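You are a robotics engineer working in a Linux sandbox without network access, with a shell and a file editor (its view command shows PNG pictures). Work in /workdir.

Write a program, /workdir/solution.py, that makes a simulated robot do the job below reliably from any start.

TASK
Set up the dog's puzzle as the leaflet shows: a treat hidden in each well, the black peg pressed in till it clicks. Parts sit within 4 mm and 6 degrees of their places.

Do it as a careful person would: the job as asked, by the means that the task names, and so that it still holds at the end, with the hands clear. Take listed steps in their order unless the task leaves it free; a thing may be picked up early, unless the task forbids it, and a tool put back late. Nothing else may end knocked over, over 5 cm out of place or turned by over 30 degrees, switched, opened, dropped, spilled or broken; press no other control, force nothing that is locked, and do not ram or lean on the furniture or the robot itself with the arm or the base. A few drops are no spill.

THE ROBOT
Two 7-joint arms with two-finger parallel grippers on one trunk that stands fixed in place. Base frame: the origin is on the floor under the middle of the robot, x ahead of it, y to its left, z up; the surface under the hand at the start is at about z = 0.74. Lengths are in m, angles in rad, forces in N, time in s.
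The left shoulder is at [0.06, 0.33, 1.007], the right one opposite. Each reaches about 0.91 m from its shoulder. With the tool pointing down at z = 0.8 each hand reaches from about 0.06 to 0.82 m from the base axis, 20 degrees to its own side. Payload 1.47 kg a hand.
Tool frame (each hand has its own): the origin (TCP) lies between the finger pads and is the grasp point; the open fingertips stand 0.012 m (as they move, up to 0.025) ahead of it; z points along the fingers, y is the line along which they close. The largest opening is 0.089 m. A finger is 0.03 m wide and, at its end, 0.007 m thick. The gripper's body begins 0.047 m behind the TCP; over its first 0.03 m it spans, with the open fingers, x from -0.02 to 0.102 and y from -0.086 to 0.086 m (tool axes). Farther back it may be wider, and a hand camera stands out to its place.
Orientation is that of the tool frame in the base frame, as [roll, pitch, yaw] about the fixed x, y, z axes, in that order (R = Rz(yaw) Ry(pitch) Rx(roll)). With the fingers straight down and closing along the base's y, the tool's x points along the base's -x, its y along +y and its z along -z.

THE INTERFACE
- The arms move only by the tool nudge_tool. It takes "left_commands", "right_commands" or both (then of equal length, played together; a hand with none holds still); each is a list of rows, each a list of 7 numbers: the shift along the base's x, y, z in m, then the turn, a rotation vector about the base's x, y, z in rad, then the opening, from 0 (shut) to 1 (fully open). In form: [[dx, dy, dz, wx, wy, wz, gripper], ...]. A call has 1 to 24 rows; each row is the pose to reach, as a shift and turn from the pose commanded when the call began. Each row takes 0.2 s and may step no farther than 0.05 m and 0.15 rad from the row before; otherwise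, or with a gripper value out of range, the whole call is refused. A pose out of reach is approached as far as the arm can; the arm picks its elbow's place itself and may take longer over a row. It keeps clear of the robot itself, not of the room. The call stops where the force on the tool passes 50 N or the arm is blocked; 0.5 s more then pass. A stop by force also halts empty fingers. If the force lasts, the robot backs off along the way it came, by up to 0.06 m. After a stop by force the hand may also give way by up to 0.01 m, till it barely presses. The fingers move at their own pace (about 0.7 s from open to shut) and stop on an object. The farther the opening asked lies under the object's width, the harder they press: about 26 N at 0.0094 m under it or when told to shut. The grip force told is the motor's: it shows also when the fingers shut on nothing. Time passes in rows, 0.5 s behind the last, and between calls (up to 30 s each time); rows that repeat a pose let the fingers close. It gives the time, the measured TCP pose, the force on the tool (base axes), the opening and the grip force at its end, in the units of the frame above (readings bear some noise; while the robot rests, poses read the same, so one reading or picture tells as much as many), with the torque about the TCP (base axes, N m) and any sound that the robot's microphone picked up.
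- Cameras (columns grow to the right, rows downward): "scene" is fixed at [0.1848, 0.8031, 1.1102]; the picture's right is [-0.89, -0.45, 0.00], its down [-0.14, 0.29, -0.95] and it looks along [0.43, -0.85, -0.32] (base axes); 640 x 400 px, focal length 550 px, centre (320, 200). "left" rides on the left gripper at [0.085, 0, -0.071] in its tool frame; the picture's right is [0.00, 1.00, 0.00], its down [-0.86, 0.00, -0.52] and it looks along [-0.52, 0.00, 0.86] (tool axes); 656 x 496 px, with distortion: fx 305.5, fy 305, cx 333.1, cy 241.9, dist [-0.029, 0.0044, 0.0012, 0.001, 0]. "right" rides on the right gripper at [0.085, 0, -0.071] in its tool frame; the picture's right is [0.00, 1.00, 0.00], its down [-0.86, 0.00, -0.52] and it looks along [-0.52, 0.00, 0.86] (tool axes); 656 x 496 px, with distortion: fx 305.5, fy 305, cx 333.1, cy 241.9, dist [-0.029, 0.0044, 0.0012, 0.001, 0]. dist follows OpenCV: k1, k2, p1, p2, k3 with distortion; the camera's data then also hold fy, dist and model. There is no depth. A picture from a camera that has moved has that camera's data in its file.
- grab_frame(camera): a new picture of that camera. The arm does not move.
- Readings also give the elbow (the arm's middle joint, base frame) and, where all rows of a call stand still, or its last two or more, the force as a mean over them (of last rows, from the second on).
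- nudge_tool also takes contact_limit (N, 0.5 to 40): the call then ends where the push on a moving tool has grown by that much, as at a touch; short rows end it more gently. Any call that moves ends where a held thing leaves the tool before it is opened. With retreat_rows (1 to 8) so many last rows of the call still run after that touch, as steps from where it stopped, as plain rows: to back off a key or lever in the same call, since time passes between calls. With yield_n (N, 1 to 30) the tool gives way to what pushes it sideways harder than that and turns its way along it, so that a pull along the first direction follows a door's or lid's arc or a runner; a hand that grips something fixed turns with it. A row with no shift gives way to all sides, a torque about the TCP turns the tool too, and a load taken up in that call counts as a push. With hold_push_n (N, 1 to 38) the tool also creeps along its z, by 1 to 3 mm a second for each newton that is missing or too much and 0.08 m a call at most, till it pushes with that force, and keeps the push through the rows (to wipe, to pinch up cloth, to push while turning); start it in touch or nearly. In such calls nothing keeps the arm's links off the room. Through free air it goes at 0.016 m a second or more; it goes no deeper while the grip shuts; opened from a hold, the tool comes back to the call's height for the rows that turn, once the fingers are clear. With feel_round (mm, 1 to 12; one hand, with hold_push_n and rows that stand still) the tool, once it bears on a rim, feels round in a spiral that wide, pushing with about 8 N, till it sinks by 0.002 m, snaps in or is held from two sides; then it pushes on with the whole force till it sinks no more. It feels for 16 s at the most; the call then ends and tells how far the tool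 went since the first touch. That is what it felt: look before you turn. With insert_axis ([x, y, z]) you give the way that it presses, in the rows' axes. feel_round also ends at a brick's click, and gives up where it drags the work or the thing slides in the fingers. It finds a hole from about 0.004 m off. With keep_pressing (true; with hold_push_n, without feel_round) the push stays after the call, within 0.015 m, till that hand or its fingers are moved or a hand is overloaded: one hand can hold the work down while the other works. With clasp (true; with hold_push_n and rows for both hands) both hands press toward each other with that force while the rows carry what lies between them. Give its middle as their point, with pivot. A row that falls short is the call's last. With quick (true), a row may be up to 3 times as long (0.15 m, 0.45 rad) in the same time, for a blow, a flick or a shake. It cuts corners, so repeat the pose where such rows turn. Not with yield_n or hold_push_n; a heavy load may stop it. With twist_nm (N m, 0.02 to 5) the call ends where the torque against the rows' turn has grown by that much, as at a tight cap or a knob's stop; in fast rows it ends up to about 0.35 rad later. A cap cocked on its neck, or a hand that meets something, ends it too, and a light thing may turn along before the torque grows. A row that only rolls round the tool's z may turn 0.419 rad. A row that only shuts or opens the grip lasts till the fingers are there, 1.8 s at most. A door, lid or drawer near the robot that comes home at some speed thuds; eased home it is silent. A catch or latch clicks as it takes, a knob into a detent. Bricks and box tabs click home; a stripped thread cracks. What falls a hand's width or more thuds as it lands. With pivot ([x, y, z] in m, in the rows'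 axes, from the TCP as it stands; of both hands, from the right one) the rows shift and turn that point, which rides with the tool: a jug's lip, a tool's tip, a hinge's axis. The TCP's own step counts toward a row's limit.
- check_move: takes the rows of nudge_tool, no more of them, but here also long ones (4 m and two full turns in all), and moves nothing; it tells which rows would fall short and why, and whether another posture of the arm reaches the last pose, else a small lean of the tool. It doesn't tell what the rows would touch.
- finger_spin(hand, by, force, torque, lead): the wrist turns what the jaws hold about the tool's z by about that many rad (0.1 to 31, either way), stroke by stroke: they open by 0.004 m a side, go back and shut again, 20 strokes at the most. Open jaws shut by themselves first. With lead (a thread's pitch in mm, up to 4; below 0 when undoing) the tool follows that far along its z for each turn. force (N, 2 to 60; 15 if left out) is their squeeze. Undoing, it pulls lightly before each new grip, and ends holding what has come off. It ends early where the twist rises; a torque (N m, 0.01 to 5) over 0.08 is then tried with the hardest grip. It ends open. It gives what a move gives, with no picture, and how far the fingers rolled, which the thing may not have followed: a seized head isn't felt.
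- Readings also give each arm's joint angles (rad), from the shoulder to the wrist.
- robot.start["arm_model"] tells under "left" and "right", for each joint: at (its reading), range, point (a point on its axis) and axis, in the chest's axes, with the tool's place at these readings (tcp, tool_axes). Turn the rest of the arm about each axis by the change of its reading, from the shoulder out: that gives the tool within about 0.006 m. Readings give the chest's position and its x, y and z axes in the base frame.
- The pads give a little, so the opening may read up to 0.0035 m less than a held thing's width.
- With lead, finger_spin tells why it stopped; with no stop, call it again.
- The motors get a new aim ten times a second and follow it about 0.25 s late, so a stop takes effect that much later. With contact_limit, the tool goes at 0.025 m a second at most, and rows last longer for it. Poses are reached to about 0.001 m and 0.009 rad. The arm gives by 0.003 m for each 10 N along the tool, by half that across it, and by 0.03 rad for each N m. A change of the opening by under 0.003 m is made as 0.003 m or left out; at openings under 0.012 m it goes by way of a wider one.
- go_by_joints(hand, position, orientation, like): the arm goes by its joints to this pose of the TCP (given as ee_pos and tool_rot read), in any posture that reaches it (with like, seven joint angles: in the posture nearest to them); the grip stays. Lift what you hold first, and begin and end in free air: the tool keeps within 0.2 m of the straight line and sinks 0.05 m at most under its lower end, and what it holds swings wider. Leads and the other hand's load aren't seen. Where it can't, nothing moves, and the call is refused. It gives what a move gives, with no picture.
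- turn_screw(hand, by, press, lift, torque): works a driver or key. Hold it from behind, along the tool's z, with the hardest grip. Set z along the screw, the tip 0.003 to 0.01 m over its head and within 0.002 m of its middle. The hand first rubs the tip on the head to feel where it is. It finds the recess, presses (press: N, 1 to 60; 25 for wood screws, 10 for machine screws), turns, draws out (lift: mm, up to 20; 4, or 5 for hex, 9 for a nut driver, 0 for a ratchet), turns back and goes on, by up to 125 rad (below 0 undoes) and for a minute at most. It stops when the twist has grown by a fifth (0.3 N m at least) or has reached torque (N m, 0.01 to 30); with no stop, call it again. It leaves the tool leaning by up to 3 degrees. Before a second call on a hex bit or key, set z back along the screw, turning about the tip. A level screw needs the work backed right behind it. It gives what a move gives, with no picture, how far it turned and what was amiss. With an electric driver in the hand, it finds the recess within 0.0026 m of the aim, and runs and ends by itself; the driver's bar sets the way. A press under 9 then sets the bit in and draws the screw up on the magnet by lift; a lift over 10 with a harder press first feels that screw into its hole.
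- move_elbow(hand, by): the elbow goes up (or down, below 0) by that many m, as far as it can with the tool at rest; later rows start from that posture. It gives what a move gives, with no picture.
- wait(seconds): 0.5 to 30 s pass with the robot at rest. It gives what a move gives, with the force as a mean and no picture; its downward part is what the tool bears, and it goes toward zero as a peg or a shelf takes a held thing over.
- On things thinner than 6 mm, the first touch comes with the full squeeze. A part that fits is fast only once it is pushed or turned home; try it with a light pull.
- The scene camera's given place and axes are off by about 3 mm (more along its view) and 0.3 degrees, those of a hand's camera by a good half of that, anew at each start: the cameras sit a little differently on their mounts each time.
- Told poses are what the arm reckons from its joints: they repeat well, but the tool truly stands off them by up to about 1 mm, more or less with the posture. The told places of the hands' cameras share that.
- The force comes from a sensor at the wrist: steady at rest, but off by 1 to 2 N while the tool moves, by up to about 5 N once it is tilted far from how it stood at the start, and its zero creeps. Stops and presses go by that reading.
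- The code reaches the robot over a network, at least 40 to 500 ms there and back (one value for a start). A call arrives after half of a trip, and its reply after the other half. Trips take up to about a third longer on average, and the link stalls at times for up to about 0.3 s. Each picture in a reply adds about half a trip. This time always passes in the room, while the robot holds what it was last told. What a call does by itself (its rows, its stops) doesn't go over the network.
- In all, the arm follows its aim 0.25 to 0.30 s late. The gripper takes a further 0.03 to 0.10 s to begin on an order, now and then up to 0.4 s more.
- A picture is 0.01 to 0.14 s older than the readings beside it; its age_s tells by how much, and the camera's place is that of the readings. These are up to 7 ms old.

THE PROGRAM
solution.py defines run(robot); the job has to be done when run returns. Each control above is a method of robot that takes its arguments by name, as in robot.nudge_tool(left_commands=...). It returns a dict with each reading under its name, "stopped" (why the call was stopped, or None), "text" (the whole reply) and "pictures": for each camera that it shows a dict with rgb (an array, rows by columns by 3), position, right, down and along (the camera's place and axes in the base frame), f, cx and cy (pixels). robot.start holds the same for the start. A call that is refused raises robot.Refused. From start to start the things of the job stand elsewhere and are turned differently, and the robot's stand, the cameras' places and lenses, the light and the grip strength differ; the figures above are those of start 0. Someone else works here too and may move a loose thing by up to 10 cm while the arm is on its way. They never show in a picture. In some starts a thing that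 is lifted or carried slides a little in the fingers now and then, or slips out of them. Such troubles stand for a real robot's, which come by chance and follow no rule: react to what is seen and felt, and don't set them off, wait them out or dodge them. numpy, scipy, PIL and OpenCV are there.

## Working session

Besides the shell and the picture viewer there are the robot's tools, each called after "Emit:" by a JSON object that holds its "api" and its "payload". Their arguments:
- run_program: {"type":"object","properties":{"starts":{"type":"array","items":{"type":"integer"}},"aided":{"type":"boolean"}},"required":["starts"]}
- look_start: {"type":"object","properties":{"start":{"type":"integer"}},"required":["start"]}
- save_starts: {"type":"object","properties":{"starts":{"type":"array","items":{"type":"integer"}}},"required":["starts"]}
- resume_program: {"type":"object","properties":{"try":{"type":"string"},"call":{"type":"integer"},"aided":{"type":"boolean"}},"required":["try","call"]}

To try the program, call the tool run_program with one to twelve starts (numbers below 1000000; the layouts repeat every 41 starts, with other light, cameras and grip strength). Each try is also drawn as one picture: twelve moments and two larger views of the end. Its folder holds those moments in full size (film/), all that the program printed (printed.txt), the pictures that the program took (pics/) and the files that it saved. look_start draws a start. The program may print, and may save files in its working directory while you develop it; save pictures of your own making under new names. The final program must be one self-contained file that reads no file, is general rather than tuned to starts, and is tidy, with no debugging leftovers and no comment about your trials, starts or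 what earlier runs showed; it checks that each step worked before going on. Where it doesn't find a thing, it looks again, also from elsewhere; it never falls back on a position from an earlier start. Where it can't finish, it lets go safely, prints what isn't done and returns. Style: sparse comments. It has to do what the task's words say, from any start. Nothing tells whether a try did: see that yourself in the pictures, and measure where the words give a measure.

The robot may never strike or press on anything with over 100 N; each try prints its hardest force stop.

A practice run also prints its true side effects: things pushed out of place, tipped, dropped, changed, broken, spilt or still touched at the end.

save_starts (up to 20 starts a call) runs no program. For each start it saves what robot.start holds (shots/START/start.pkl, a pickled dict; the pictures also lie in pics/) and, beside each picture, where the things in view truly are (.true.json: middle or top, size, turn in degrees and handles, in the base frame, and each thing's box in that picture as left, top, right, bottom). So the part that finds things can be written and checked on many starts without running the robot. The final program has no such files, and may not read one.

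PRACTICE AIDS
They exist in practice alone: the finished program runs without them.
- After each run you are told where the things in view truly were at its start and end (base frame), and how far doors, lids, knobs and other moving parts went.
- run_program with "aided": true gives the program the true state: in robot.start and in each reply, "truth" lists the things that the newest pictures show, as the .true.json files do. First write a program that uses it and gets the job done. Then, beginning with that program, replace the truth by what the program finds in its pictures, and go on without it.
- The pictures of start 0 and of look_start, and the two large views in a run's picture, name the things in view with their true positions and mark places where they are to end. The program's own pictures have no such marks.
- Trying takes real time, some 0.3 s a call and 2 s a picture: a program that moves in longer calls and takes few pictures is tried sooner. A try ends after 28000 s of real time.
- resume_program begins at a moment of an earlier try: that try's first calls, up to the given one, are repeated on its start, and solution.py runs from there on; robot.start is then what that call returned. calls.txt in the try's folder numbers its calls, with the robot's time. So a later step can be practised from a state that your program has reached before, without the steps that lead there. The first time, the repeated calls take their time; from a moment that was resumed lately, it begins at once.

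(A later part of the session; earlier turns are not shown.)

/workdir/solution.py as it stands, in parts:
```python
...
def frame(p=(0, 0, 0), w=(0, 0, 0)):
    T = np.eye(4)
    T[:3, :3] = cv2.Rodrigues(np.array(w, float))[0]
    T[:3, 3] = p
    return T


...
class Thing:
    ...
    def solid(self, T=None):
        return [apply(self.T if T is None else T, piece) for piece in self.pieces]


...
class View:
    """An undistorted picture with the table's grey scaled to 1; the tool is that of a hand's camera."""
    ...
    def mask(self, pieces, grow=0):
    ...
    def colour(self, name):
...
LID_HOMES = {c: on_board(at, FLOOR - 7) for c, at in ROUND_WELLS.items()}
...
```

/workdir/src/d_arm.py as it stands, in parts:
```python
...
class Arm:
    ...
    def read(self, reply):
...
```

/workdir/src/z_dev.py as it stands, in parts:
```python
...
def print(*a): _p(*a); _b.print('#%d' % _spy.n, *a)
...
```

View /workdir/runs/033_start35/film.png

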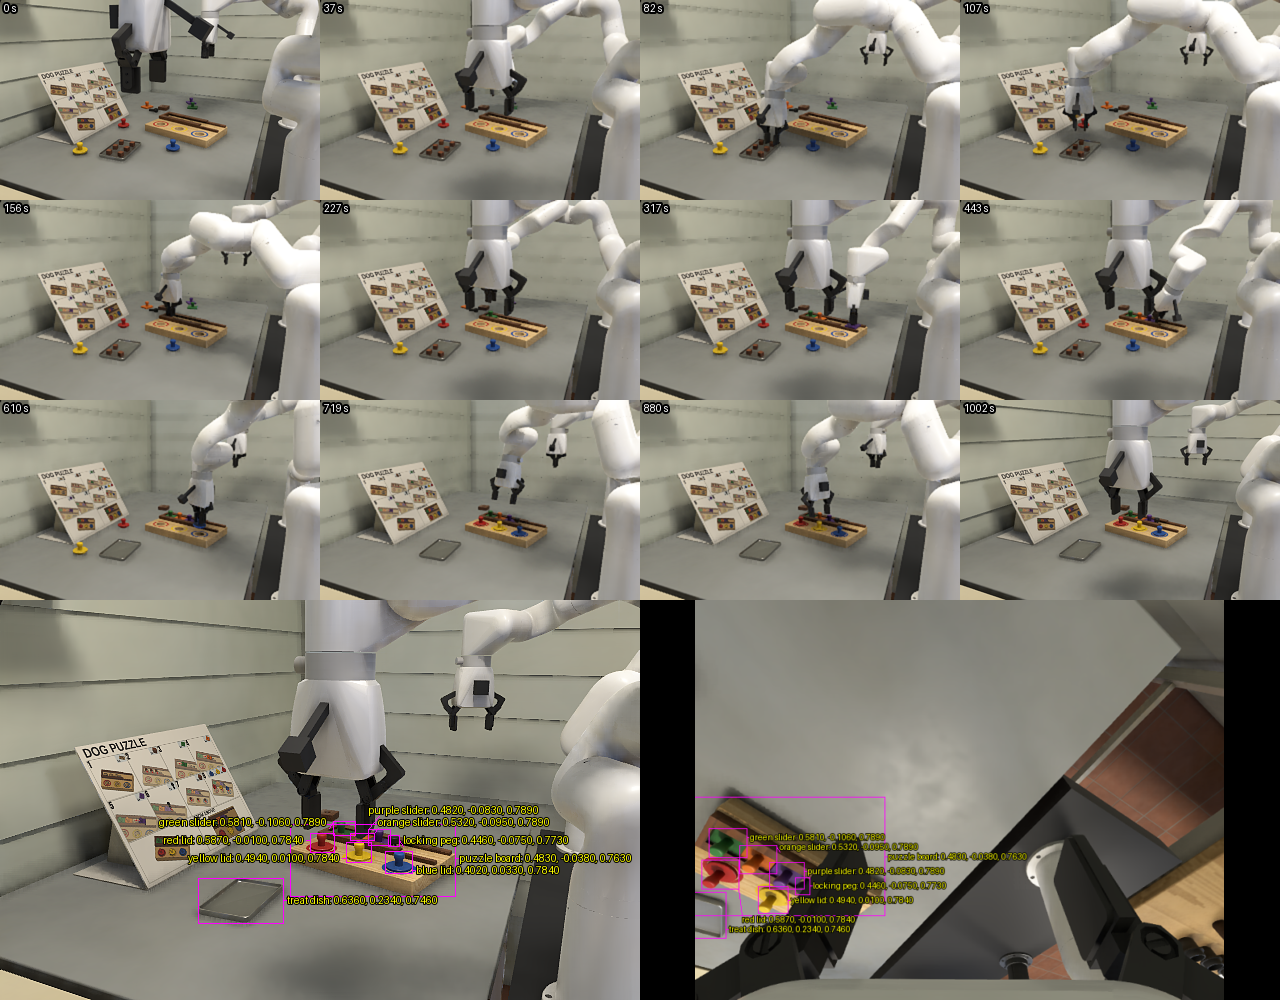

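```bash
cd /workdir; cat > tools/truecheck.py <<'E'
import sys,re,numpy as np
txt=open(sys.argv[1]).read()
G={'green slider':(-110,45,.789),'orange slider':(-59,45,.789),'purple slider':(-8,45,.789),'locking peg':(27.4,45,.773),'blue lid':(95,-50,.784),'yellow lid':(0,-50,.784),'red lid':(-95,-50,.784)}
for l in txt.splitlines():
    s,rest=l.split(':',1)
    T={n.strip():(np.array(eval(p)),float(a)) for n,p,a in re.findall(r'([a-z ]+) middle (\[[^\]]+\]), turned (-?[\d.]+)',rest)}
    b,a=T['puzzle board'];c,sn=np.cos(np.radians(a)),np.sin(np.radians(a))
    out=[]
    for n,g in G.items():
        p,t=T[n];d=(p-b)*1000;x,y=c*d[0]+sn*d[1],-sn*d[0]+c*d[1]
        out.append('%s %.1f/%.0f%s'%(n[:3],np.hypot(x-g[0],y-g[1]),(p[2]-g[2])*1000,' %.0f°'%((t-a+90)%180-90) if 'slider' in n else ''))
    print(s,' | '.join(out))
E
cat > /tmp/e33.txt <<'E'
30: puzzle board middle [0.525, -0.069, 0.763], turned 179.0 degrees; blue lid middle [0.431, -0.017, 0.784], turned -72.0 degrees; red lid middle [0.62, -0.019, 0.784], turned -44.0 degrees; yellow lid middle [0.526, -0.018, 0.784], turned -173.0 degrees; orange slider middle [0.584, -0.114, 0.789], turned -1.0 degrees; purple slider middle [0.534, -0.113, 0.789], turned 179.0 degrees; green slider middle [0.635, -0.116, 0.789], turned 179.0 degrees; locking peg middle [0.497, -0.114, 0.773], turned -125.0 degrees
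31: puzzle board middle [0.576, -0.109, 0.763], turned -92.0 degrees; blue lid middle [0.522, -0.202, 0.784], turned -150.0 degrees; red lid middle [0.529, -0.013, 0.784], turned 177.0 degrees; yellow lid middle [0.526, -0.107, 0.784], turned -18.0 degrees; orange slider middle [0.623, -0.051, 0.789], turned 88.0 degrees; purple slider middle [0.62, -0.102, 0.789], turned 88.0 degrees; green slider middle [0.624, -0.001, 0.789], turned 88.0 degrees; locking peg middle [0.619, -0.139, 0.773], turned -102.0 degrees
32: puzzle board middle [0.453, -0.078, 0.763], turned -179.0 degrees; blue lid middle [0.356, -0.029, 0.784], turned 76.0 degrees; red lid middle [0.548, -0.027, 0.784], turned -170.0 degrees; yellow lid middle [0.452, -0.028, 0.784], turned -137.0 degrees; orange slider middle [0.514, -0.124, 0.789], turned -179.0 degrees; purple slider middle [0.462, -0.124, 0.789], turned -179.0 degrees; green slider middle [0.564, -0.123, 0.789], turned -179.0 degrees; locking peg middle [0.426, -0.124, 0.773], turned -96.0 degrees
33: puzzle board middle [0.585, -0.111, 0.763], turned 1.0 degrees; blue lid middle [0.681, -0.16, 0.784], turned -44.0 degrees; red lid middle [0.491, -0.163, 0.784], turned 148.0 degrees; yellow lid middle [0.586, -0.161, 0.784], turned -8.0 degrees; orange slider middle [0.523, -0.067, 0.789], turned 1.0 degrees; purple slider middle [0.573, -0.066, 0.789], turned 2.0 degrees; green slider middle [0.473, -0.068, 0.789], turned 1.0 degrees; locking peg middle [0.611, -0.066, 0.773], turned 115.0 degrees
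34: puzzle board middle [0.461, -0.086, 0.763], turned -93.0 degrees; blue lid middle [0.405, -0.178, 0.784], turned -33.0 degrees; red lid middle [0.415, 0.012, 0.784], turned 15.0 degrees; yellow lid middle [0.411, -0.083, 0.784], turned -67.0 degrees; orange slider middle [0.509, -0.028, 0.789], turned 87.0 degrees; purple slider middle [0.506, -0.079, 0.789], turned 87.0 degrees; green slider middle [0.512, 0.022, 0.789], turned 87.0 degrees; locking peg middle [0.504, -0.116, 0.773], turned -60.0 degrees
35: puzzle board middle [0.483, -0.038, 0.763], turned 167.0 degrees; blue lid middle [0.402, 0.033, 0.784], turned -153.0 degrees; red lid middle [0.587, -0.01, 0.784], turned -10.0 degrees; yellow lid middle [0.494, 0.01, 0.784], turned -32.0 degrees; orange slider middle [0.532, -0.095, 0.789], turned -13.0 degrees; purple slider middle [0.482, -0.083, 0.789], turned -13.0 degrees; green slider middle [0.581, -0.106, 0.789], turned 167.0 degrees; locking peg middle [0.446, -0.075, 0.773], turned 128.0 degrees
36: puzzle board middle [0.581, -0.064, 0.763], turned -33.0 degrees; blue lid middle [0.634, -0.157, 0.784], turned -122.0 degrees; red lid middle [0.474, -0.055, 0.784], turned -43.0 degrees; yellow lid middle [0.555, -0.106, 0.784], turned -117.0 degrees; orange slider middle [0.556, 0.006, 0.789], turned 148.0 degrees; purple slider middle [0.6, -0.022, 0.789], turned -33.0 degrees; green slider middle [0.514, 0.033, 0.789], turned 147.0 degrees; locking peg middle [0.629, -0.041, 0.773], turned -37.0 degrees
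37: puzzle board middle [0.508, -0.134, 0.763], turned 96.0 degrees; blue lid middle [0.547, -0.034, 0.784], turned -91.0 degrees; red lid middle [0.567, -0.223, 0.784], turned -117.0 degrees; yellow lid middle [0.558, -0.128, 0.784], turned 120.0 degrees; orange slider middle [0.469, -0.198, 0.789], turned 97.0 degrees; purple slider middle [0.464, -0.148, 0.789], turned 97.0 degrees; green slider middle [0.475, -0.248, 0.789], turned 96.0 degrees; locking peg middle [0.459, -0.112, 0.773], turned 119.0 degrees
38: puzzle board middle [0.499, -0.085, 0.763], turned 32.0 degrees; blue lid middle [0.606, -0.077, 0.784], turned -148.0 degrees; red lid middle [0.445, -0.178, 0.784], turned -28.0 degrees; yellow lid middle [0.526, -0.127, 0.784], turned 110.0 degrees; orange slider middle [0.425, -0.079, 0.789], turned 32.0 degrees; purple slider middle [0.468, -0.052, 0.789], turned -148.0 degrees; green slider middle [0.382, -0.106, 0.789], turned 32.0 degrees; locking peg middle [0.498, -0.033, 0.773], turned -40.0 degrees
39: puzzle board middle [0.556, -0.045, 0.763], turned 125.0 degrees; blue lid middle [0.543, 0.062, 0.784], turned -145.0 degrees; red lid middle [0.651, -0.094, 0.784], turned -29.0 degrees; yellow lid middle [0.597, -0.017, 0.784], turned -118.0 degrees; orange slider middle [0.553, -0.119, 0.789], turned 125.0 degrees; purple slider middle [0.524, -0.077, 0.789], turned 125.0 degrees; green slider middle [0.582, -0.161, 0.789], turned -56.0 degrees; locking peg middle [0.504, -0.048, 0.773], turned 15.0 degrees
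40: puzzle board middle [0.598, -0.061, 0.763], turned -95.0 degrees; blue lid middle [0.54, -0.151, 0.784], turned -100.0 degrees; red lid middle [0.556, 0.038, 0.784], turned 37.0 degrees; yellow lid middle [0.548, -0.056, 0.784], turned 32.0 degrees; orange slider middle [0.649, -0.005, 0.789], turned -95.0 degrees; purple slider middle [0.645, -0.057, 0.789], turned -95.0 degrees; green slider middle [0.654, 0.045, 0.789], turned 85.0 degrees; locking peg middle [0.64, -0.093, 0.773], turned -91.0 degrees
E
python tools/truecheck.py /tmp/e33.txt; awk '$2>590' runs/033_start35/calls.txt | tr '\n' ';'; ls runs/033_start35/pics | grep png | tail -50 | tr '\n' ' '; ls runs/033_start35/film
```

```text
30 gre 0.8/0 0° | ora 1.3/0 0° | pur 2.1/0 0° | loc 0.5/0 | blu 0.4/0 | yel 1.0/0 | red 1.9/0
31 gre 0.9/0 0° | ora 0.6/0 0° | pur 1.4/0 0° | loc 1.5/0 | blu 0.7/0 | yel 0.3/0 | red 0.8/0
32 gre 1.9/0 0° | ora 2.4/0 0° | pur 1.2/0 0° | loc 0.7/0 | blu 1.3/0 | yel 0.1/0 | red 1.1/0
33 gre 1.2/0 0° | ora 2.2/0 0° | pur 3.2/0 1° | loc 0.8/0 | blu 0.7/0 | yel 0.1/0 | red 0.4/0
34 gre 0.6/0 0° | ora 1.4/0 0° | pur 1.4/0 0° | loc 0.6/0 | blu 1.1/0 | yel 0.4/0 | red 1.2/0
35 gre 1.1/0 0° | ora 1.6/0 0° | pur 1.5/0 0° | loc 0.7/0 | blu 1.0/0 | yel 0.8/0 | red 0.7/0
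36 gre 1.0/0 0° | ora 0.1/0 1° | pur 1.2/0 0° | loc 0.5/0 | blu 0.9/0 | yel 1.2/0 | red 0.8/0
37 gre 0.3/0 0° | ora 0.7/0 1° | pur 1.3/0 1° | loc 1.5/0 | blu 0.8/0 | yel 0.8/0 | red 0.7/0
38 gre 0.9/0 0° | ora 0.9/0 0° | pur 1.0/0 0° | loc 0.8/0 | blu 0.1/0 | yel 0.6/0 | red 0.3/0
39 gre 0.2/0 -1° | ora 0.1/0 0° | pur 0.5/0 0° | loc 0.7/0 | blu 0.7/0 | yel 0.7/0 | red 0.5/0
40 gre 1.6/0 0° | ora 1.5/0 0° | pur 1.5/0 0° | loc 0.9/0 | blu 0.3/0 | yel 0.7/0 | red 0.5/0
248 591.4 s nudge_tool;249 591.9 s grab_frame;250 597.5 s nudge_tool;251 598.0 s grab_frame;252 600.2 s nudge_tool;253 602.6 s nudge_tool;254 604.5 s nudge_tool;255 607.1 s nudge_tool;256 609.8 s nudge_tool;257 610.3 s grab_frame;258 612.5 s nudge_tool;259 615.0 s nudge_tool;260 616.6 s nudge_tool;261 619.0 s nudge_tool;262 619.5 s grab_frame;263 625.9 s nudge_tool;264 626.4 s grab_frame;265 628.6 s nudge_tool;266 631.0 s nudge_tool;267 632.8 s nudge_tool;268 635.4 s nudge_tool;269 640.0 s nudge_tool;270 640.5 s grab_frame;271 642.7 s nudge_tool;272 645.0 s nudge_tool;273 646.5 s nudge_tool;274 664.4 s nudge_tool;275 666.1 s nudge_tool;276 667.5 s nudge_tool;277 669.7 s nudge_tool;278 672.2 s nudge_tool;279 672.6 s grab_frame;280 678.1 s nudge_tool;281 678.6 s grab_frame;282 681.0 s nudge_tool;283 683.4 s nudge_tool;284 685.2 s nudge_tool;285 687.8 s nudge_tool;286 691.0 s nudge_tool;287 691.5 s grab_frame;288 693.8 s nudge_tool;289 696.2 s nudge_tool;290 697.8 s nudge_tool;291 700.2 s nudge_tool;292 700.7 s grab_frame;293 703.9 s nudge_tool;294 704.4 s grab_frame;295 706.9 s nudge_tool;296 707.4 s grab_frame;297 710.2 s nudge_tool;298 710.7 s grab_frame;299 713.2 s nudge_tool;300 713.7 s grab_frame;301 718.8 s nudge_tool;302 719.3 s grab_frame;303 723.6 s nudge_tool;304 724.1 s grab_frame;305 728.2 s nudge_tool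;306 728.8 s grab_frame;307 752.0 s nudge_tool;308 756.1 s nudge_tool;309 756.6 s grab_frame;310 759.0 s nudge_tool;311 761.4 s nudge_tool;312 763.6 s nudge_tool;313 766.2 s nudge_tool;314 767.6 s nudge_tool;315 769.2 s nudge_tool;316 771.7 s nudge_tool;317 775.8 s nudge_tool;318 780.5 s nudge_tool;319 780.9 s grab_frame;320 786.0 s nudge_tool;321 786.5 s grab_frame;322 790.8 s nudge_tool;323 791.3 s grab_frame;324 795.6 s nudge_tool;325 796.1 s grab_frame;326 820.1 s nudge_tool;327 824.0 s nudge_tool;328 824.6 s grab_frame;329 827.0 s nudge_tool;330 829.4 s nudge_tool;331 831.6 s nudge_tool;332 834.2 s nudge_tool;333 835.6 s nudge_tool;334 837.3 s nudge_tool;335 839.8 s nudge_tool;336 844.0 s nudge_tool;337 844.4 s grab_frame;338 848.1 s nudge_tool;339 848.5 s grab_frame;340 852.8 s nudge_tool;341 853.2 s grab_frame;342 857.5 s nudge_tool;343 858.0 s grab_frame;344 880.0 s nudge_tool;345 880.6 s grab_frame;346 882.5 s nudge_tool;347 899.7 s nudge_tool;348 900.2 s grab_frame;349 902.2 s nudge_tool;350 904.8 s nudge_tool;351 906.6 s nudge_tool;352 909.2 s nudge_tool;353 914.4 s nudge_tool;354 914.8 s grab_frame;355 916.9 s nudge_tool;356 919.2 s nudge_tool;357 920.8 s nudge_tool;358 923.2 s nudge_tool;359 928.7 s nudge_tool;360 931.3 s go_by_joints;361 934.2 s nudge_tool;362 934.7 s grab_frame;363 939.8 s nudge_tool;364 940.3 s grab_frame;365 944.6 s nudge_tool;366 945.1 s grab_frame;367 949.3 s nudge_tool;368 949.8 s grab_frame;369 956.8 s nudge_tool;370 957.3 s grab_frame;371 959.4 s nudge_tool;372 961.9 s nudge_tool;373 963.8 s nudge_tool;374 966.5 s nudge_tool;375 970.7 s nudge_tool;376 971.2 s grab_frame;377 973.5 s nudge_tool;378 975.7 s nudge_tool;379 977.1 s nudge_tool;380 980.2 s nudge_tool;381 981.7 s nudge_tool;382 983.4 s nudge_tool;383 985.8 s nudge_tool;384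 986.3 s grab_frame;385 989.1 s nudge_tool;386 989.6 s grab_frame;387 992.2 s nudge_tool;388 992.7 s grab_frame;389 995.3 s nudge_tool;390 995.8 s grab_frame;391 1000.1 s nudge_tool;392 1002.0 s go_by_joints;254_left.png 257_left.png 260_left.png 262_left.png 264_left.png 266_left.png 272_left.png 279_left.png 281_left.png 288_left.png 294_left.png 296_left.png 302_left.png 308_left.png 310_left.png 316_left.png 326_left.png 329_left.png 335_left.png 340_left.png 342_left.png 344_left.png 346_left.png 348_left.png 351_left.png 353_left.png 355_left.png 358_right.png 369_left.png 371_left.png 373_left.png 375_left.png 379_left.png 388_left.png 390_left.png 392_left.png 394_left.png 397_left.png 400_left.png 406_left.png 415_right.png 417_right.png 419_right.png 421_right.png 423_right.png 429_right.png 438_right.png 440_right.png 442_right.png 444_right.png 00_0s.png
01_37s.png
02_82s.png
03_107s.png
04_156s.png
05_227s.png
06_317s.png
07_443s.png
08_610s.png
09_719s.png
10_880s.png
11_1002s.png
```

```bash
cd /workdir; python - <<'E'
import cv2,glob,numpy as np
rows=[]
for s in range(30,41):
    fs=sorted(glob.glob(f'runs/033_start{s}/film/*.png'))
    im=cv2.imread(fs[-1]); 
    im=cv2.resize(im,(480,300),interpolation=cv2.INTER_AREA)
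    cv2.putText(im,str(s),(5,25),0,0.8,(0,255,255),2); rows.append(im)
rows.append(rows[0]*0)
cv2.imwrite('view/a.png',np.vstack([np.hstack(rows[i:i+3]) for i in range(0,12,3)]))
E
```

```text
(no output)
```

View /workdir/view/a.png

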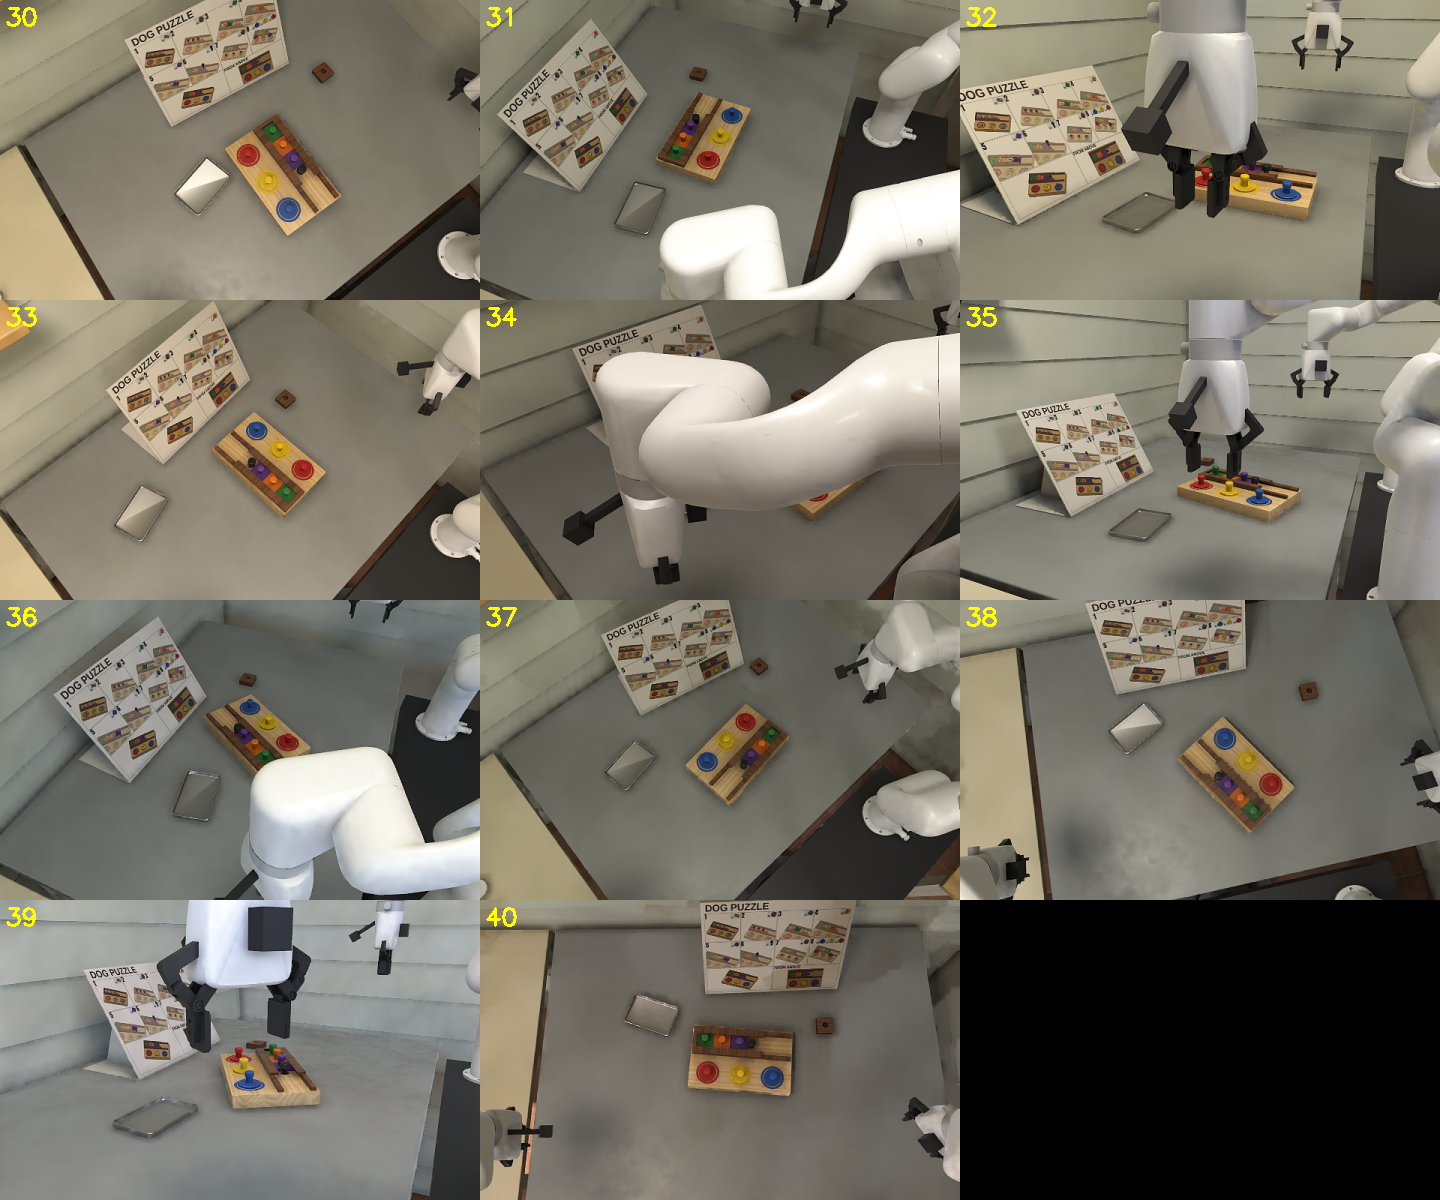

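```bash
cd /workdir; python - <<'E'
import cv2,glob,numpy as np
names="310 316 326 329 335 340 342 344 346 348 351 353 355 358 369 371 373 375 379 388 390 392 394 397 400 406 415 417 419 421 423 429 438 440 442 444".split()
import os
fs=sorted(glob.glob('runs/033_start35/pics/*.png'))
print(len(fs)); 
sel=fs[-42:]
ims=[]
for f in sel:
    im=cv2.imread(f); im=cv2.resize(im,(280,212),interpolation=cv2.INTER_AREA)
    cv2.putText(im,os.path.basename(f)[:5],(5,20),0,0.6,(0,255,255),2); ims.append(im)
cv2.imwrite('view/a.png',np.vstack([np.hstack(ims[i:i+6]) for i in range(0,42,6)]))
E
```

```text
100
```

View /workdir/view/a.png

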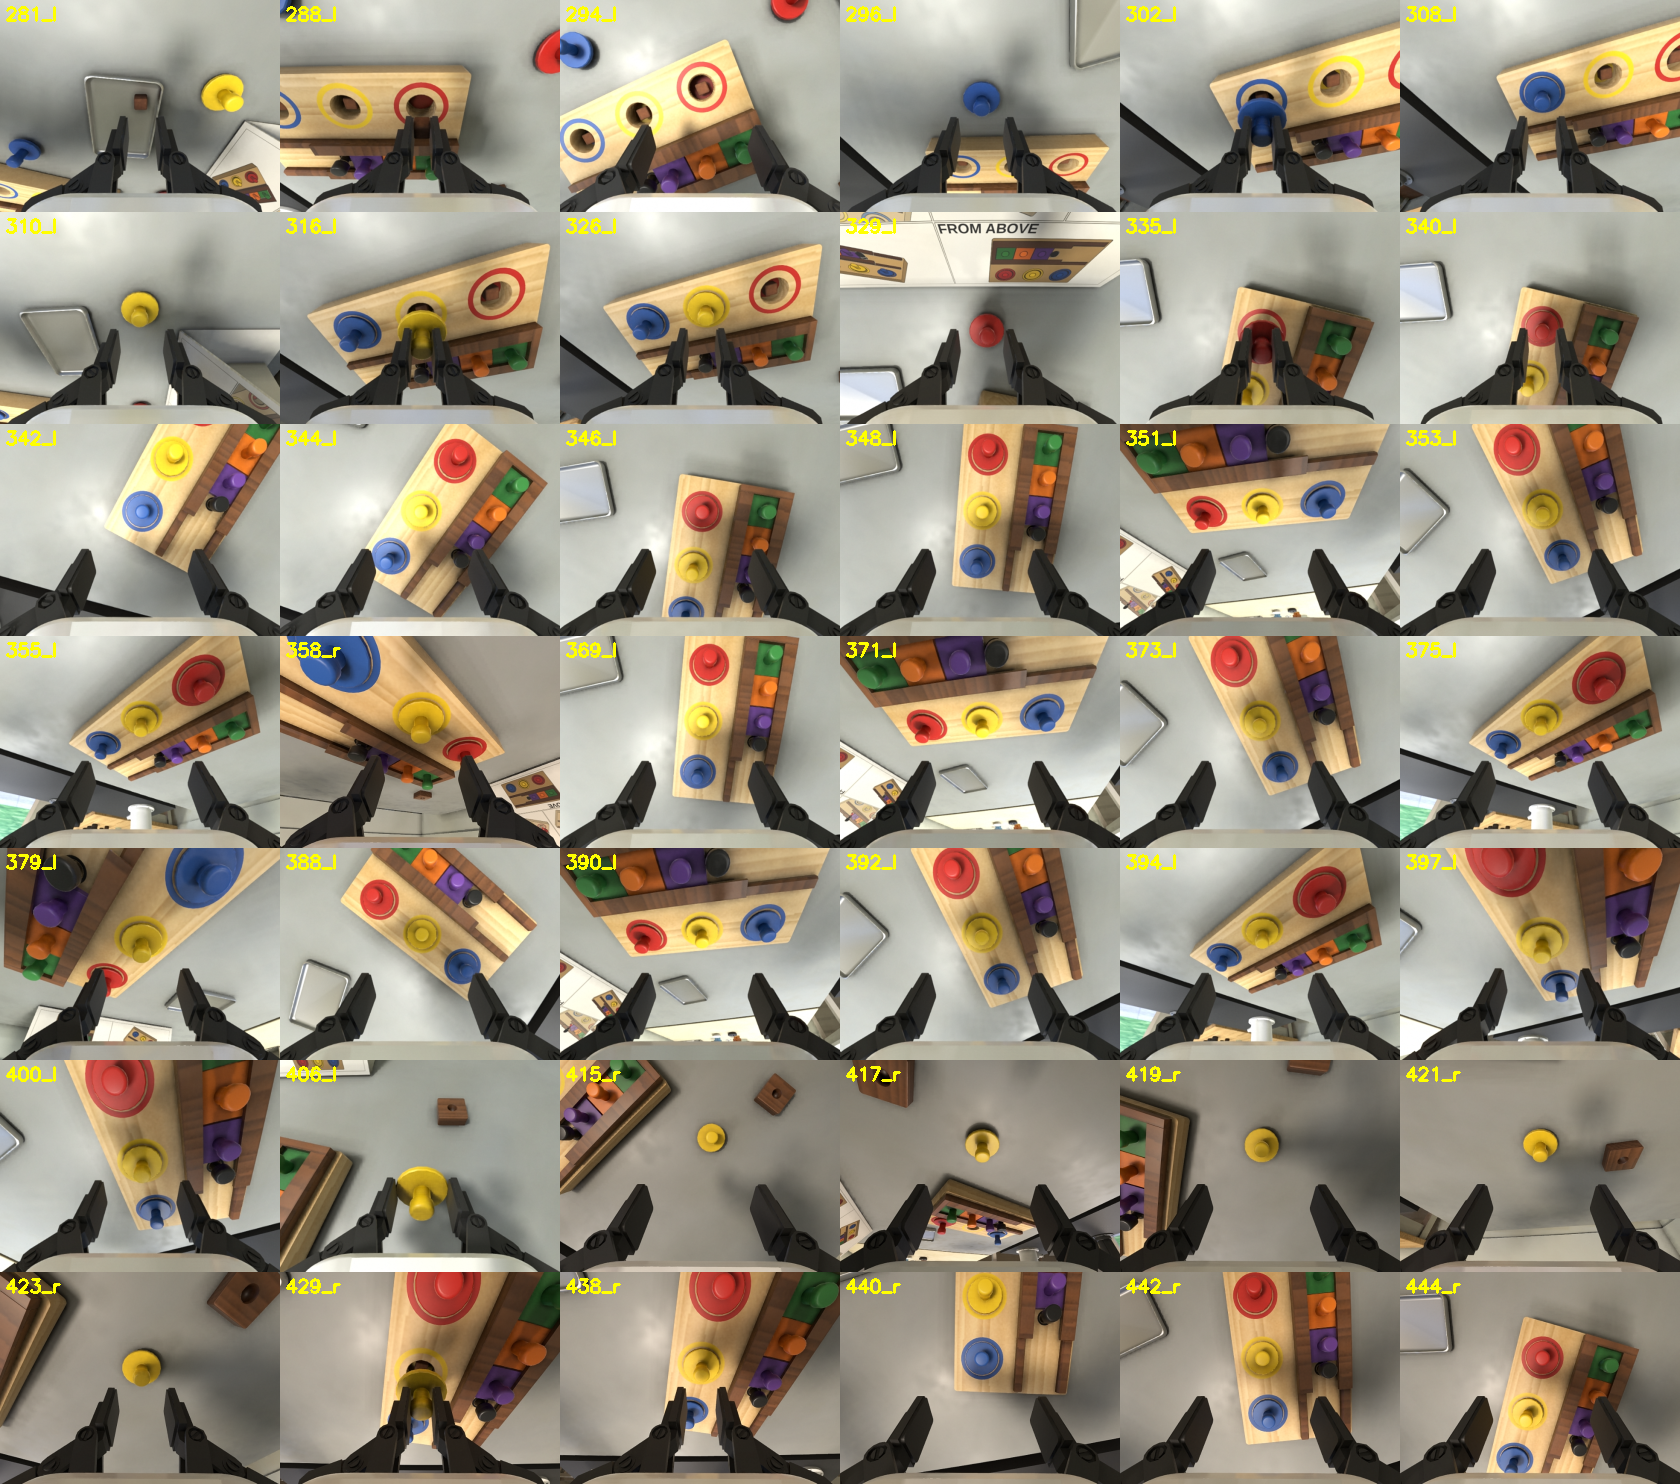

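```bash
cd /workdir; ls runs/033_start35/pics | head -6; cat runs/033_start35/pics/344_left.json; ls tools; cat src/z_dev.py | head -120
```

```text
000_left.json
000_left.png
000_right.json
000_right.png
000_scene.json
000_scene.png
{"position": [0.4972, 0.011, 0.9834], "right": [0.3585, -0.9336, -0.0002], "down": [-0.9235, -0.3548, 0.1457], "along": [-0.1361, -0.0521, -0.9894], "f": 305.5, "cx": 333.1, "cy": 241.9, "fy": 305.0, "dist": [-0.029, 0.0044, 0.0012, 0.001, 0], "model": "radial", "age_s": 0.053}base.py
build.sh
bystanders.py
caltest.py
cam.py
dims.py
ed.py
endcheck.py
kin.py
lay.py
lg.sh
pegset.py
plantest.py
pv.py
raw.py
runs.py
shapefit.py
show.py
sim.py
spottest.py
strayset.py
t1.py
t10.py
t11.py
t12.py
t13.py
t14.py
t15.py
t16.py
t17.py
t18.py
t19.py
t2.py
t20.py
t21.py
t22.py
t23.py
t24.py
t25.py
t26.py
t27.py
t28.py
t29.py
t3.py
t30.py
t31.py
t32.py
t33.py
t34.py
t35.py
t36.py
t37.py
t38.py
t39.py
t4.py
t40.py
t41.py
t42.py
t43.py
t44.py
t45.py
t46.py
t47.py
t48.py
t49.py
t5.py
t6.py
t7.py
t8.py
t9.py
truecheck.py
vis.py
wellset.py
why.py


# ======== dev tail
import time as _time, sys as _sys, pickle as _pickle
np.set_printoptions(precision=2, suppress=True, linewidth=220)
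_looks = []
_log = open('log.txt', 'w')
import builtins as _b
def _p(*a): _b.print(*a, file=_log, flush=True)
def print(*a): _p(*a); _b.print('#%d' % _spy.n, *a)
_DROP = None and ({"treat":.1,"slider":.15,"lid":.2,"peg":.4},2,(.15,.98))
class _Spy:
    def __init__(s, r):
        s.r, s.start, s.Refused, s.n, s.truth, s.t, s.k = r, r.start, r.Refused, 0, r.start.get('truth'), 0, 0
        s.drops, s.rng = 0, np.random.default_rng(int(sum(p['rgb'].sum() for p in r.start.get('pictures', {}).values())))
    def __getattr__(s, name):
        def call(**k):
            f = _sys._getframe(1); chain = []
            while f and len(chain) < 2:
                n = f.f_code.co_name
                if not n.startswith(('<', '_')) and n not in ('nudge', 'follow', 'move', 'look', 'carry', 'go', 'lookouts', 'push'): chain.append(n)
                f = f.f_back
            s.n += 1; chain = '<'.join(chain)
            key = [a for a in k if a.endswith('commands')]
            arm = key and _job and getattr(_job, key[0].split('_')[0])
            if _DROP and arm and arm.load and chain.startswith('hover<set_down') and len(k[key[0]]) > 5 and _spy.drops < _DROP[1] and s.rng.random() < _DROP[0].get(arm.load.kind, 0):
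                rows = k[key[0]]; cut = int(len(rows) * s.rng.uniform(*_DROP[2])); rows = [list(r) for r in rows[:cut + 2]]; s.drops += 1
                for r in rows[cut:]: r[6] = (arm.opening + 0.02) / arm.widest
                s.r.nudge_tool(**{key[0]: rows}); s.r.nudge_tool(**{key[0]: [[0, 0, 0, 0, 0, 0, rows[-1][6]]] * 2}); s.n += 2
                o = s.r.nudge_tool(**{key[0]: [[0] * 6 + [arm.width / arm.widest]] * 2}); o['stopped'] = 'DEV DROP ' + arm.load.name
            else: o = getattr(s.r, name)(**k)
            if o.get('truth'): s.truth = o['truth']
            side = k.get('hand') or k.get('camera') or ('left' if 'left_commands' in k else 'right')
            opts = {a: b for a, b in k.items() if not a.endswith('commands') and a not in ('position', 'orientation', 'like')}
            if name == 'grab_frame': s.k += 1; s.chain = chain; _p('#%d LOOK %d %s %s' % (s.n, s.k, side, chain))
            else:
                extra = {a: b for a, b in o.items() if not a.startswith(('left', 'right', 'chest', 'stopped in')) and a not in ('text', 'pictures', 'time', 'truth') and b}
                if 'stopped' in extra: extra['stopped'] = extra['stopped'].split('; the commanded')[0]
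                _p('#%d t%.0f %s %s' % (s.n, o['time'], side[0], chain), opts or '', np.array(o[side + '_ee_pos']) * 1000, 'F', o[side + '_force'], 'op %.1f/%.0f' % (o[side + '_opening'] * 1000, o[side + '_grip_force']), extra or '', np.array(o[side + '_joint angles']) if name != 'nudge_tool' or extra or abs(o[side + '_joint angles'][2]) > .45 else '')
            return o
        return call
_NAMES = {'board': 'puzzle board', 'treat': 'dog treat', 'peg': 'locking peg'}
def _cmp(thing, T=None):
    T = thing.T if T is None else T
    if T is None: return 'None'
    c = apply(T, thing.middle)
    out = '%s %s yaw %.1f lean %.1f' % (thing.name, c * 1000, np.degrees(heading(T[:3, 0])), np.degrees(lean(T)))
    ts = [t for t in (_spy.truth or []) if t['name'] == _NAMES.get(thing.name, thing.name)]
    if ts:
        t = min(ts, key=lambda t: norm(c - t['centre']))
        out += ' | err %s yaw %s tilt %s' % ((c - t['centre']) * 1000, t['yaw'], t['tilt'])
    return out
def _after(name, show):
    f = getattr(Job, name)
    def _g(self, *a, **k):
        global _job; _job = self
        try: r = f(self, *a, **k)
        except Trouble: _p('   ', name, 'FAILED', _last, _best); raise
        text = show(self, r, *a)
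        if text: _p('   ', name, text)
        return r
    setattr(Job, name, _g)
_fit, _best_fit, _look, _last, _best, _job = fit, best_fit, Arm.look, '', '', None
def fit(thing, *a, **k):
    global _last
    r = _fit(thing, *a, **k); _last = '(%.2f)' % r[1]; return r
def best_fit(*a, **k):
    global _best
    r = _best_fit(*a, **k); _best = '[%.2f]' % r[0]; return r
def _l(arm, reply=None):
    v = _look(arm, reply)
    if reply is None:
        _looks.append(dict(side=arm.side, tool=arm.tool, opening=arm.opening, mount=arm.mount, grey=arm.grey, truth=_spy.truth, chain=_spy.chain, n=_spy.n,
                           things=[(t.name, t.T) for t in _job.things()] if _job else [], load=arm.load and arm.load.name, held=arm.held))
    return v
Arm.look = _l
_after('sight', lambda J, r, thing, *a: '%s %s %s' % (r, _best, _cmp(thing)))
_after('holds_treat', lambda J, r, v, c: '%s %s %s' % (r, c, _sq))
_after('note_stray', lambda J, r, v: '%s %s' % (_sq, [_cmp(t) for t in J.treats if t in J.riding]))
_after('count_treats', lambda J, r: '%s %d' % (sorted(J.filled), len(J.treats)))
_squares, _support, _sq, _sup = squares, support, '', ''
def squares(*a):
    global _sq
    r = _squares(*a); _sq = '<%.2f>' % r[0].max(); return r
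def support(*a):
    global _sup
    r = _support(*a); _sup = '{%.2f}' % r; return r
_after('sight_load', lambda J, r, arm, view: '%s grip %s axis %s %s' % (_last, grip_point(arm.load, arm.held) * 1000, arm.held[:3, 2], _cmp(arm.load)))
_after('track_board', lambda J, r, *a: '%s %s %s' % (_last, _sup, _cmp(J.board)))
_after('examine', lambda J, r, thing, T: '%s %s %s' % (r, _best, _cmp(thing)))
_after('lid_shows', lambda J, r, v, lid: '%s %s' % (r, _cmp(lid)))
_after('peg_in_hole', lambda J, r: '%s %s %s' % (r, _best, _cmp(J.peg)))
_after('calibrate', lambda J, r, arm: str(arm.mount * 1000))
_after('park', lambda J, r, arm: '')
_after('survey', lambda J, r: '\n      '.join(['%.2f ' % t.score + _cmp(t) for t in J.things()]))
_after('plan', lambda J, r, thing, places, arms=None: '' if arms else '%s %s cost %.2f %s' % (r[1] and r[1].side, thing.name, r[0], r[3]))
_after('stages', lambda J, r, *a: str(np.sort([s.cost for s in r])[:12]))
_run = run
def run(robot):
    global _spy
    _spy = _Spy(robot); t0 = _time.time()
    try: _run(_spy)
    finally:
        _pickle.dump(_looks, open('looks.pkl', 'wb'))
        print('real %.0f cpu %.0f' % (_time.time() - t0, _time.process_time()))
_plan, _forced = Job.plan, []
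def _fp(J, thing, places, arms=None):
    want = BY_ENDS
    if _FORCE and thing.kind == 'peg' and not arms and not _forced and int(J.robot.start['pictures']['scene']['rgb'].sum()) % 2:
        if thing.grip is not want: return (np.inf, None, None, None)
        _forced.append(1); print('FORCED', want)
    return _plan(J, thing, places, arms)
Job.plan = _fp
_FORCE = False
_RESUME = False
if _RESUME:
    _init, _ainit, _survey = Seeker.__init__, Arm.__init__, Job.survey
    def _ai(s, robot, side):
        _ainit(s, robot, side); s.widest = 0.0888
    def _si(s, robot):
```

View /workdir/runs/033_start35/pics/344_left.png

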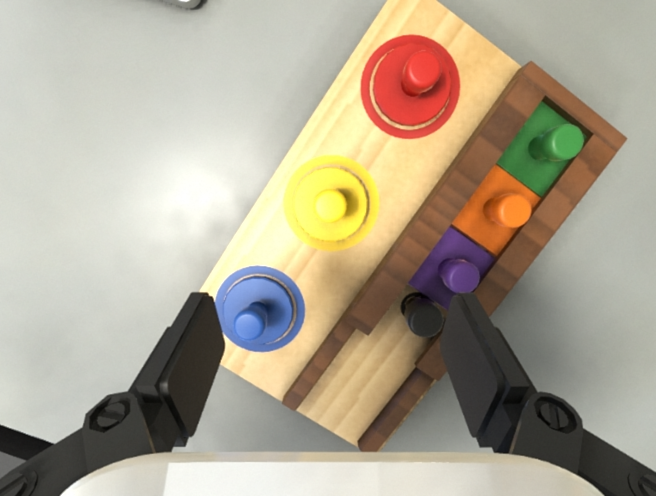

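```bash
cd /workdir/tools; cat base.py; cat runs.py; cat > t50.py <<'E'
import sys,json,cv2,numpy as np
sys.path.insert(0,'/workdir')
import solution as S
def load(f):
    p=json.load(open(f[:-4]+'.json')); p['rgb']=cv2.imread(f)[...,::-1].copy(); return p
p0=load('../runs/033_start35/pics/000_left.png'); g=S.View(p0).grey; print(g)
for n in ('326','342','344','346','348','351','353'):
    p=load(f'../runs/033_start35/pics/{n}_left.png'); v=S.View(p,grey=g)
    B=S.frame((0.483,-0.038,0.74),S.UP*np.radians(167))
    for c in ('yellow',):
        lid=S.Thing(c,'lid',c); m=v.mask(lid.solid(B@S.LID_HOMES[c]))
        m=cv2.erode(m.astype(np.uint8),np.ones((7,7)))>0
        raw=v.rgb*g
        print(n,c,'raw',np.percentile(raw[m],[10,50,90],axis=0).round().tolist(),'hsv',np.percentile(v.hsv[m],[10,50,90],axis=0).round(2).tolist(),'col %.2f'%v.colour(c)[m].mean())
E
python t50.py; rm -rf ../__pycache__
```

```text
import numpy as np, cv2, pickle
from scipy.spatial.transform import Rotation as Rot

def tool_rot(psi, tilt=0.0):
    return Rot.from_euler('z', psi) * Rot.from_matrix(np.diag([1., -1, -1])) * Rot.from_euler('y', tilt)

class Arm:
    def __init__(s, robot, name):
        s.r, s.n = robot, name
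        s.g = 1.0
        s.read(robot.start)
        s.psi = np.pi * np.sign(s.q[6]) * (1 if name == 'left' else -1); s.tilt = 0.
    def read(s, o):
        s.p = np.array(o[s.n + '_ee_pos'], float)
        s.R = Rot.from_euler('xyz', o[s.n + '_tool_rot'])
        s.q = np.array(o[s.n + '_joint angles']); s.o = o
    def go(s, p=None, psi=None, tilt=None, g=None, step=0.04, hold=1, **kw):
        p = s.p if p is None else np.array(p, float)
        psi = s.psi if psi is None else psi
        tilt = s.tilt if tilt is None else tilt
        if g is not None: s.g = g
        n = max(1, int(np.ceil(max(np.linalg.norm(p - s.p) / step, np.hypot(psi - s.psi, tilt - s.tilt) / 0.13))))
        path = [(s.p + (p - s.p) * k / n, tool_rot(s.psi + (psi - s.psi) * k / n, s.tilt + (tilt - s.tilt) * k / n)) for k in range(1, n + 1)]
        path += [path[-1]] * hold
        for i in range(0, len(path), 22):
            rows = [list(a - s.p) + list((b * s.R.inv()).as_rotvec()) + [s.g] for a, b in path[i:i + 22]]
            out = s.r.nudge_tool(**{s.n + '_commands': rows}, **kw)
            s.read(out)
            if out['stopped']: break
        s.psi, s.tilt = psi, tilt
        print(s.n, np.round(p, 4), round(psi, 2), round(tilt, 2), 'err', np.round((s.p - p) * 1000, 1), np.round((s.R * tool_rot(psi, tilt).inv()).as_rotvec(), 3), 'F', out[s.n + '_force'], 'op', out[s.n + '_opening'], out[s.n + '_grip_force'], out['stopped'], 'q', s.q, 'el', out[s.n + '_elbow'], 't', out['time'])
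        return out
    def look(s, cam, psi, tilt, **kw):
        return s.go(np.array(cam) - tool_rot(psi, tilt).apply([0.085, 0, -0.071]), psi, tilt, **kw)
    def pic(s):
        return s.r.grab_frame(camera=s.n)
from vis import *
import pickle
class Run:
    def __init__(s,name):
        s.dir='/workdir/runs/'+name; s.L=pickle.load(open(s.dir+'/looks.pkl','rb'))
        s.files=[f[:-4] for f in sorted(glob.glob(s.dir+'/pics/*.png'),key=lambda f:int(os.path.basename(f).split('_')[0])) if '/000_' not in f]
    def __getitem__(s,k): return s.L[k-1]
    def view(s,k,mount=None):
        l=s[k]; return View(cam.load(s.files[k-1]),l['tool'],l['opening'],l['mount'] if mount is None else mount,l['grey'])
    def thing(s,k,name):
        kind={'board':'board','peg':'peg','treat':'treat','peg block':'block'}.get(name,name.split()[-1])
        t=Thing(name,kind,{'board':'timber','peg':'black','treat':'brown','block':'brown'}.get(kind,name.split()[0])); t.T=dict(s[k]['things'])[name]; return t
    def truth(s,k,name):
        name={'board':'puzzle board','treat':'dog treat','peg':'locking peg'}.get(name,name)
        return [t for t in s[k]['truth'] if t['name']==name]
def label(im,t):
    cv2.putText(im,str(t),(4,16),0,.55,(0,0,0),3); cv2.putText(im,str(t),(4,16),0,.55,(255,255,255),1); return im
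def scene(R,k):
    S=Scene(); d=R[k]['things']
    for t in [S.board,S.leaflet,S.block,*S.parts]: t.T=dict(d).get(t.name)
    for t in S.parts:
        if t.T is not None: S.record(t,t.T)
    return S
def vw(R,k,S):
    v=R.view(k); v.wood=v.mask(S.board.solid()); return v
def err(R,k,t):
    u=R.truth(k,t.name)
    if t.T is None or not u: return None
    u=min(u,key=lambda u:norm(t.centre-u['centre']))
    return '%s lean %.1f true %s'%((t.centre-u['centre'])*1000, np.degrees(lean(t.T)), u['tilt'])
[168.40625 170.25    160.51367]
326 yellow raw [[156.0, 125.0, 27.0], [200.0, 167.0, 40.0], [234.0, 196.0, 50.0]] hsv [[43.71, 0.74, 0.92], [46.64, 0.8, 1.19], [47.4, 0.82, 1.39]] col 0.97
342 yellow raw [[231.0, 191.0, 42.0], [255.0, 236.0, 58.0], [255.0, 254.0, 67.0]] hsv [[46.47, 0.72, 1.37], [53.47, 0.76, 1.51], [58.95, 0.81, 1.51]] col 0.77
344 yellow raw [[217.0, 184.0, 57.0], [255.0, 252.0, 93.0], [255.0, 255.0, 124.0]] hsv [[46.2, 0.49, 1.29], [58.03, 0.62, 1.51], [58.87, 0.74, 1.51]] col 0.46
346 yellow raw [[155.0, 123.0, 29.0], [205.0, 174.0, 60.0], [251.0, 215.0, 94.0]] hsv [[43.78, 0.6, 0.92], [45.65, 0.69, 1.22], [46.63, 0.81, 1.49]] col 0.99
348 yellow raw [[174.0, 144.0, 40.0], [235.0, 199.0, 65.0], [255.0, 232.0, 91.0]] hsv [[45.06, 0.62, 1.04], [46.52, 0.7, 1.39], [50.87, 0.78, 1.51]] col 0.99
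351 yellow raw [[131.0, 102.0, 14.0], [243.0, 207.0, 66.0], [255.0, 232.0, 80.0]] hsv [[43.09, 0.67, 0.78], [46.71, 0.72, 1.45], [51.72, 0.9, 1.51]] col 0.92
353 yellow raw [[136.0, 111.0, 27.0], [169.0, 140.0, 35.0], [199.0, 170.0, 66.0]] hsv [[44.24, 0.64, 0.8], [45.87, 0.77, 1.0], [47.03, 0.81, 1.18]] col 0.98
```

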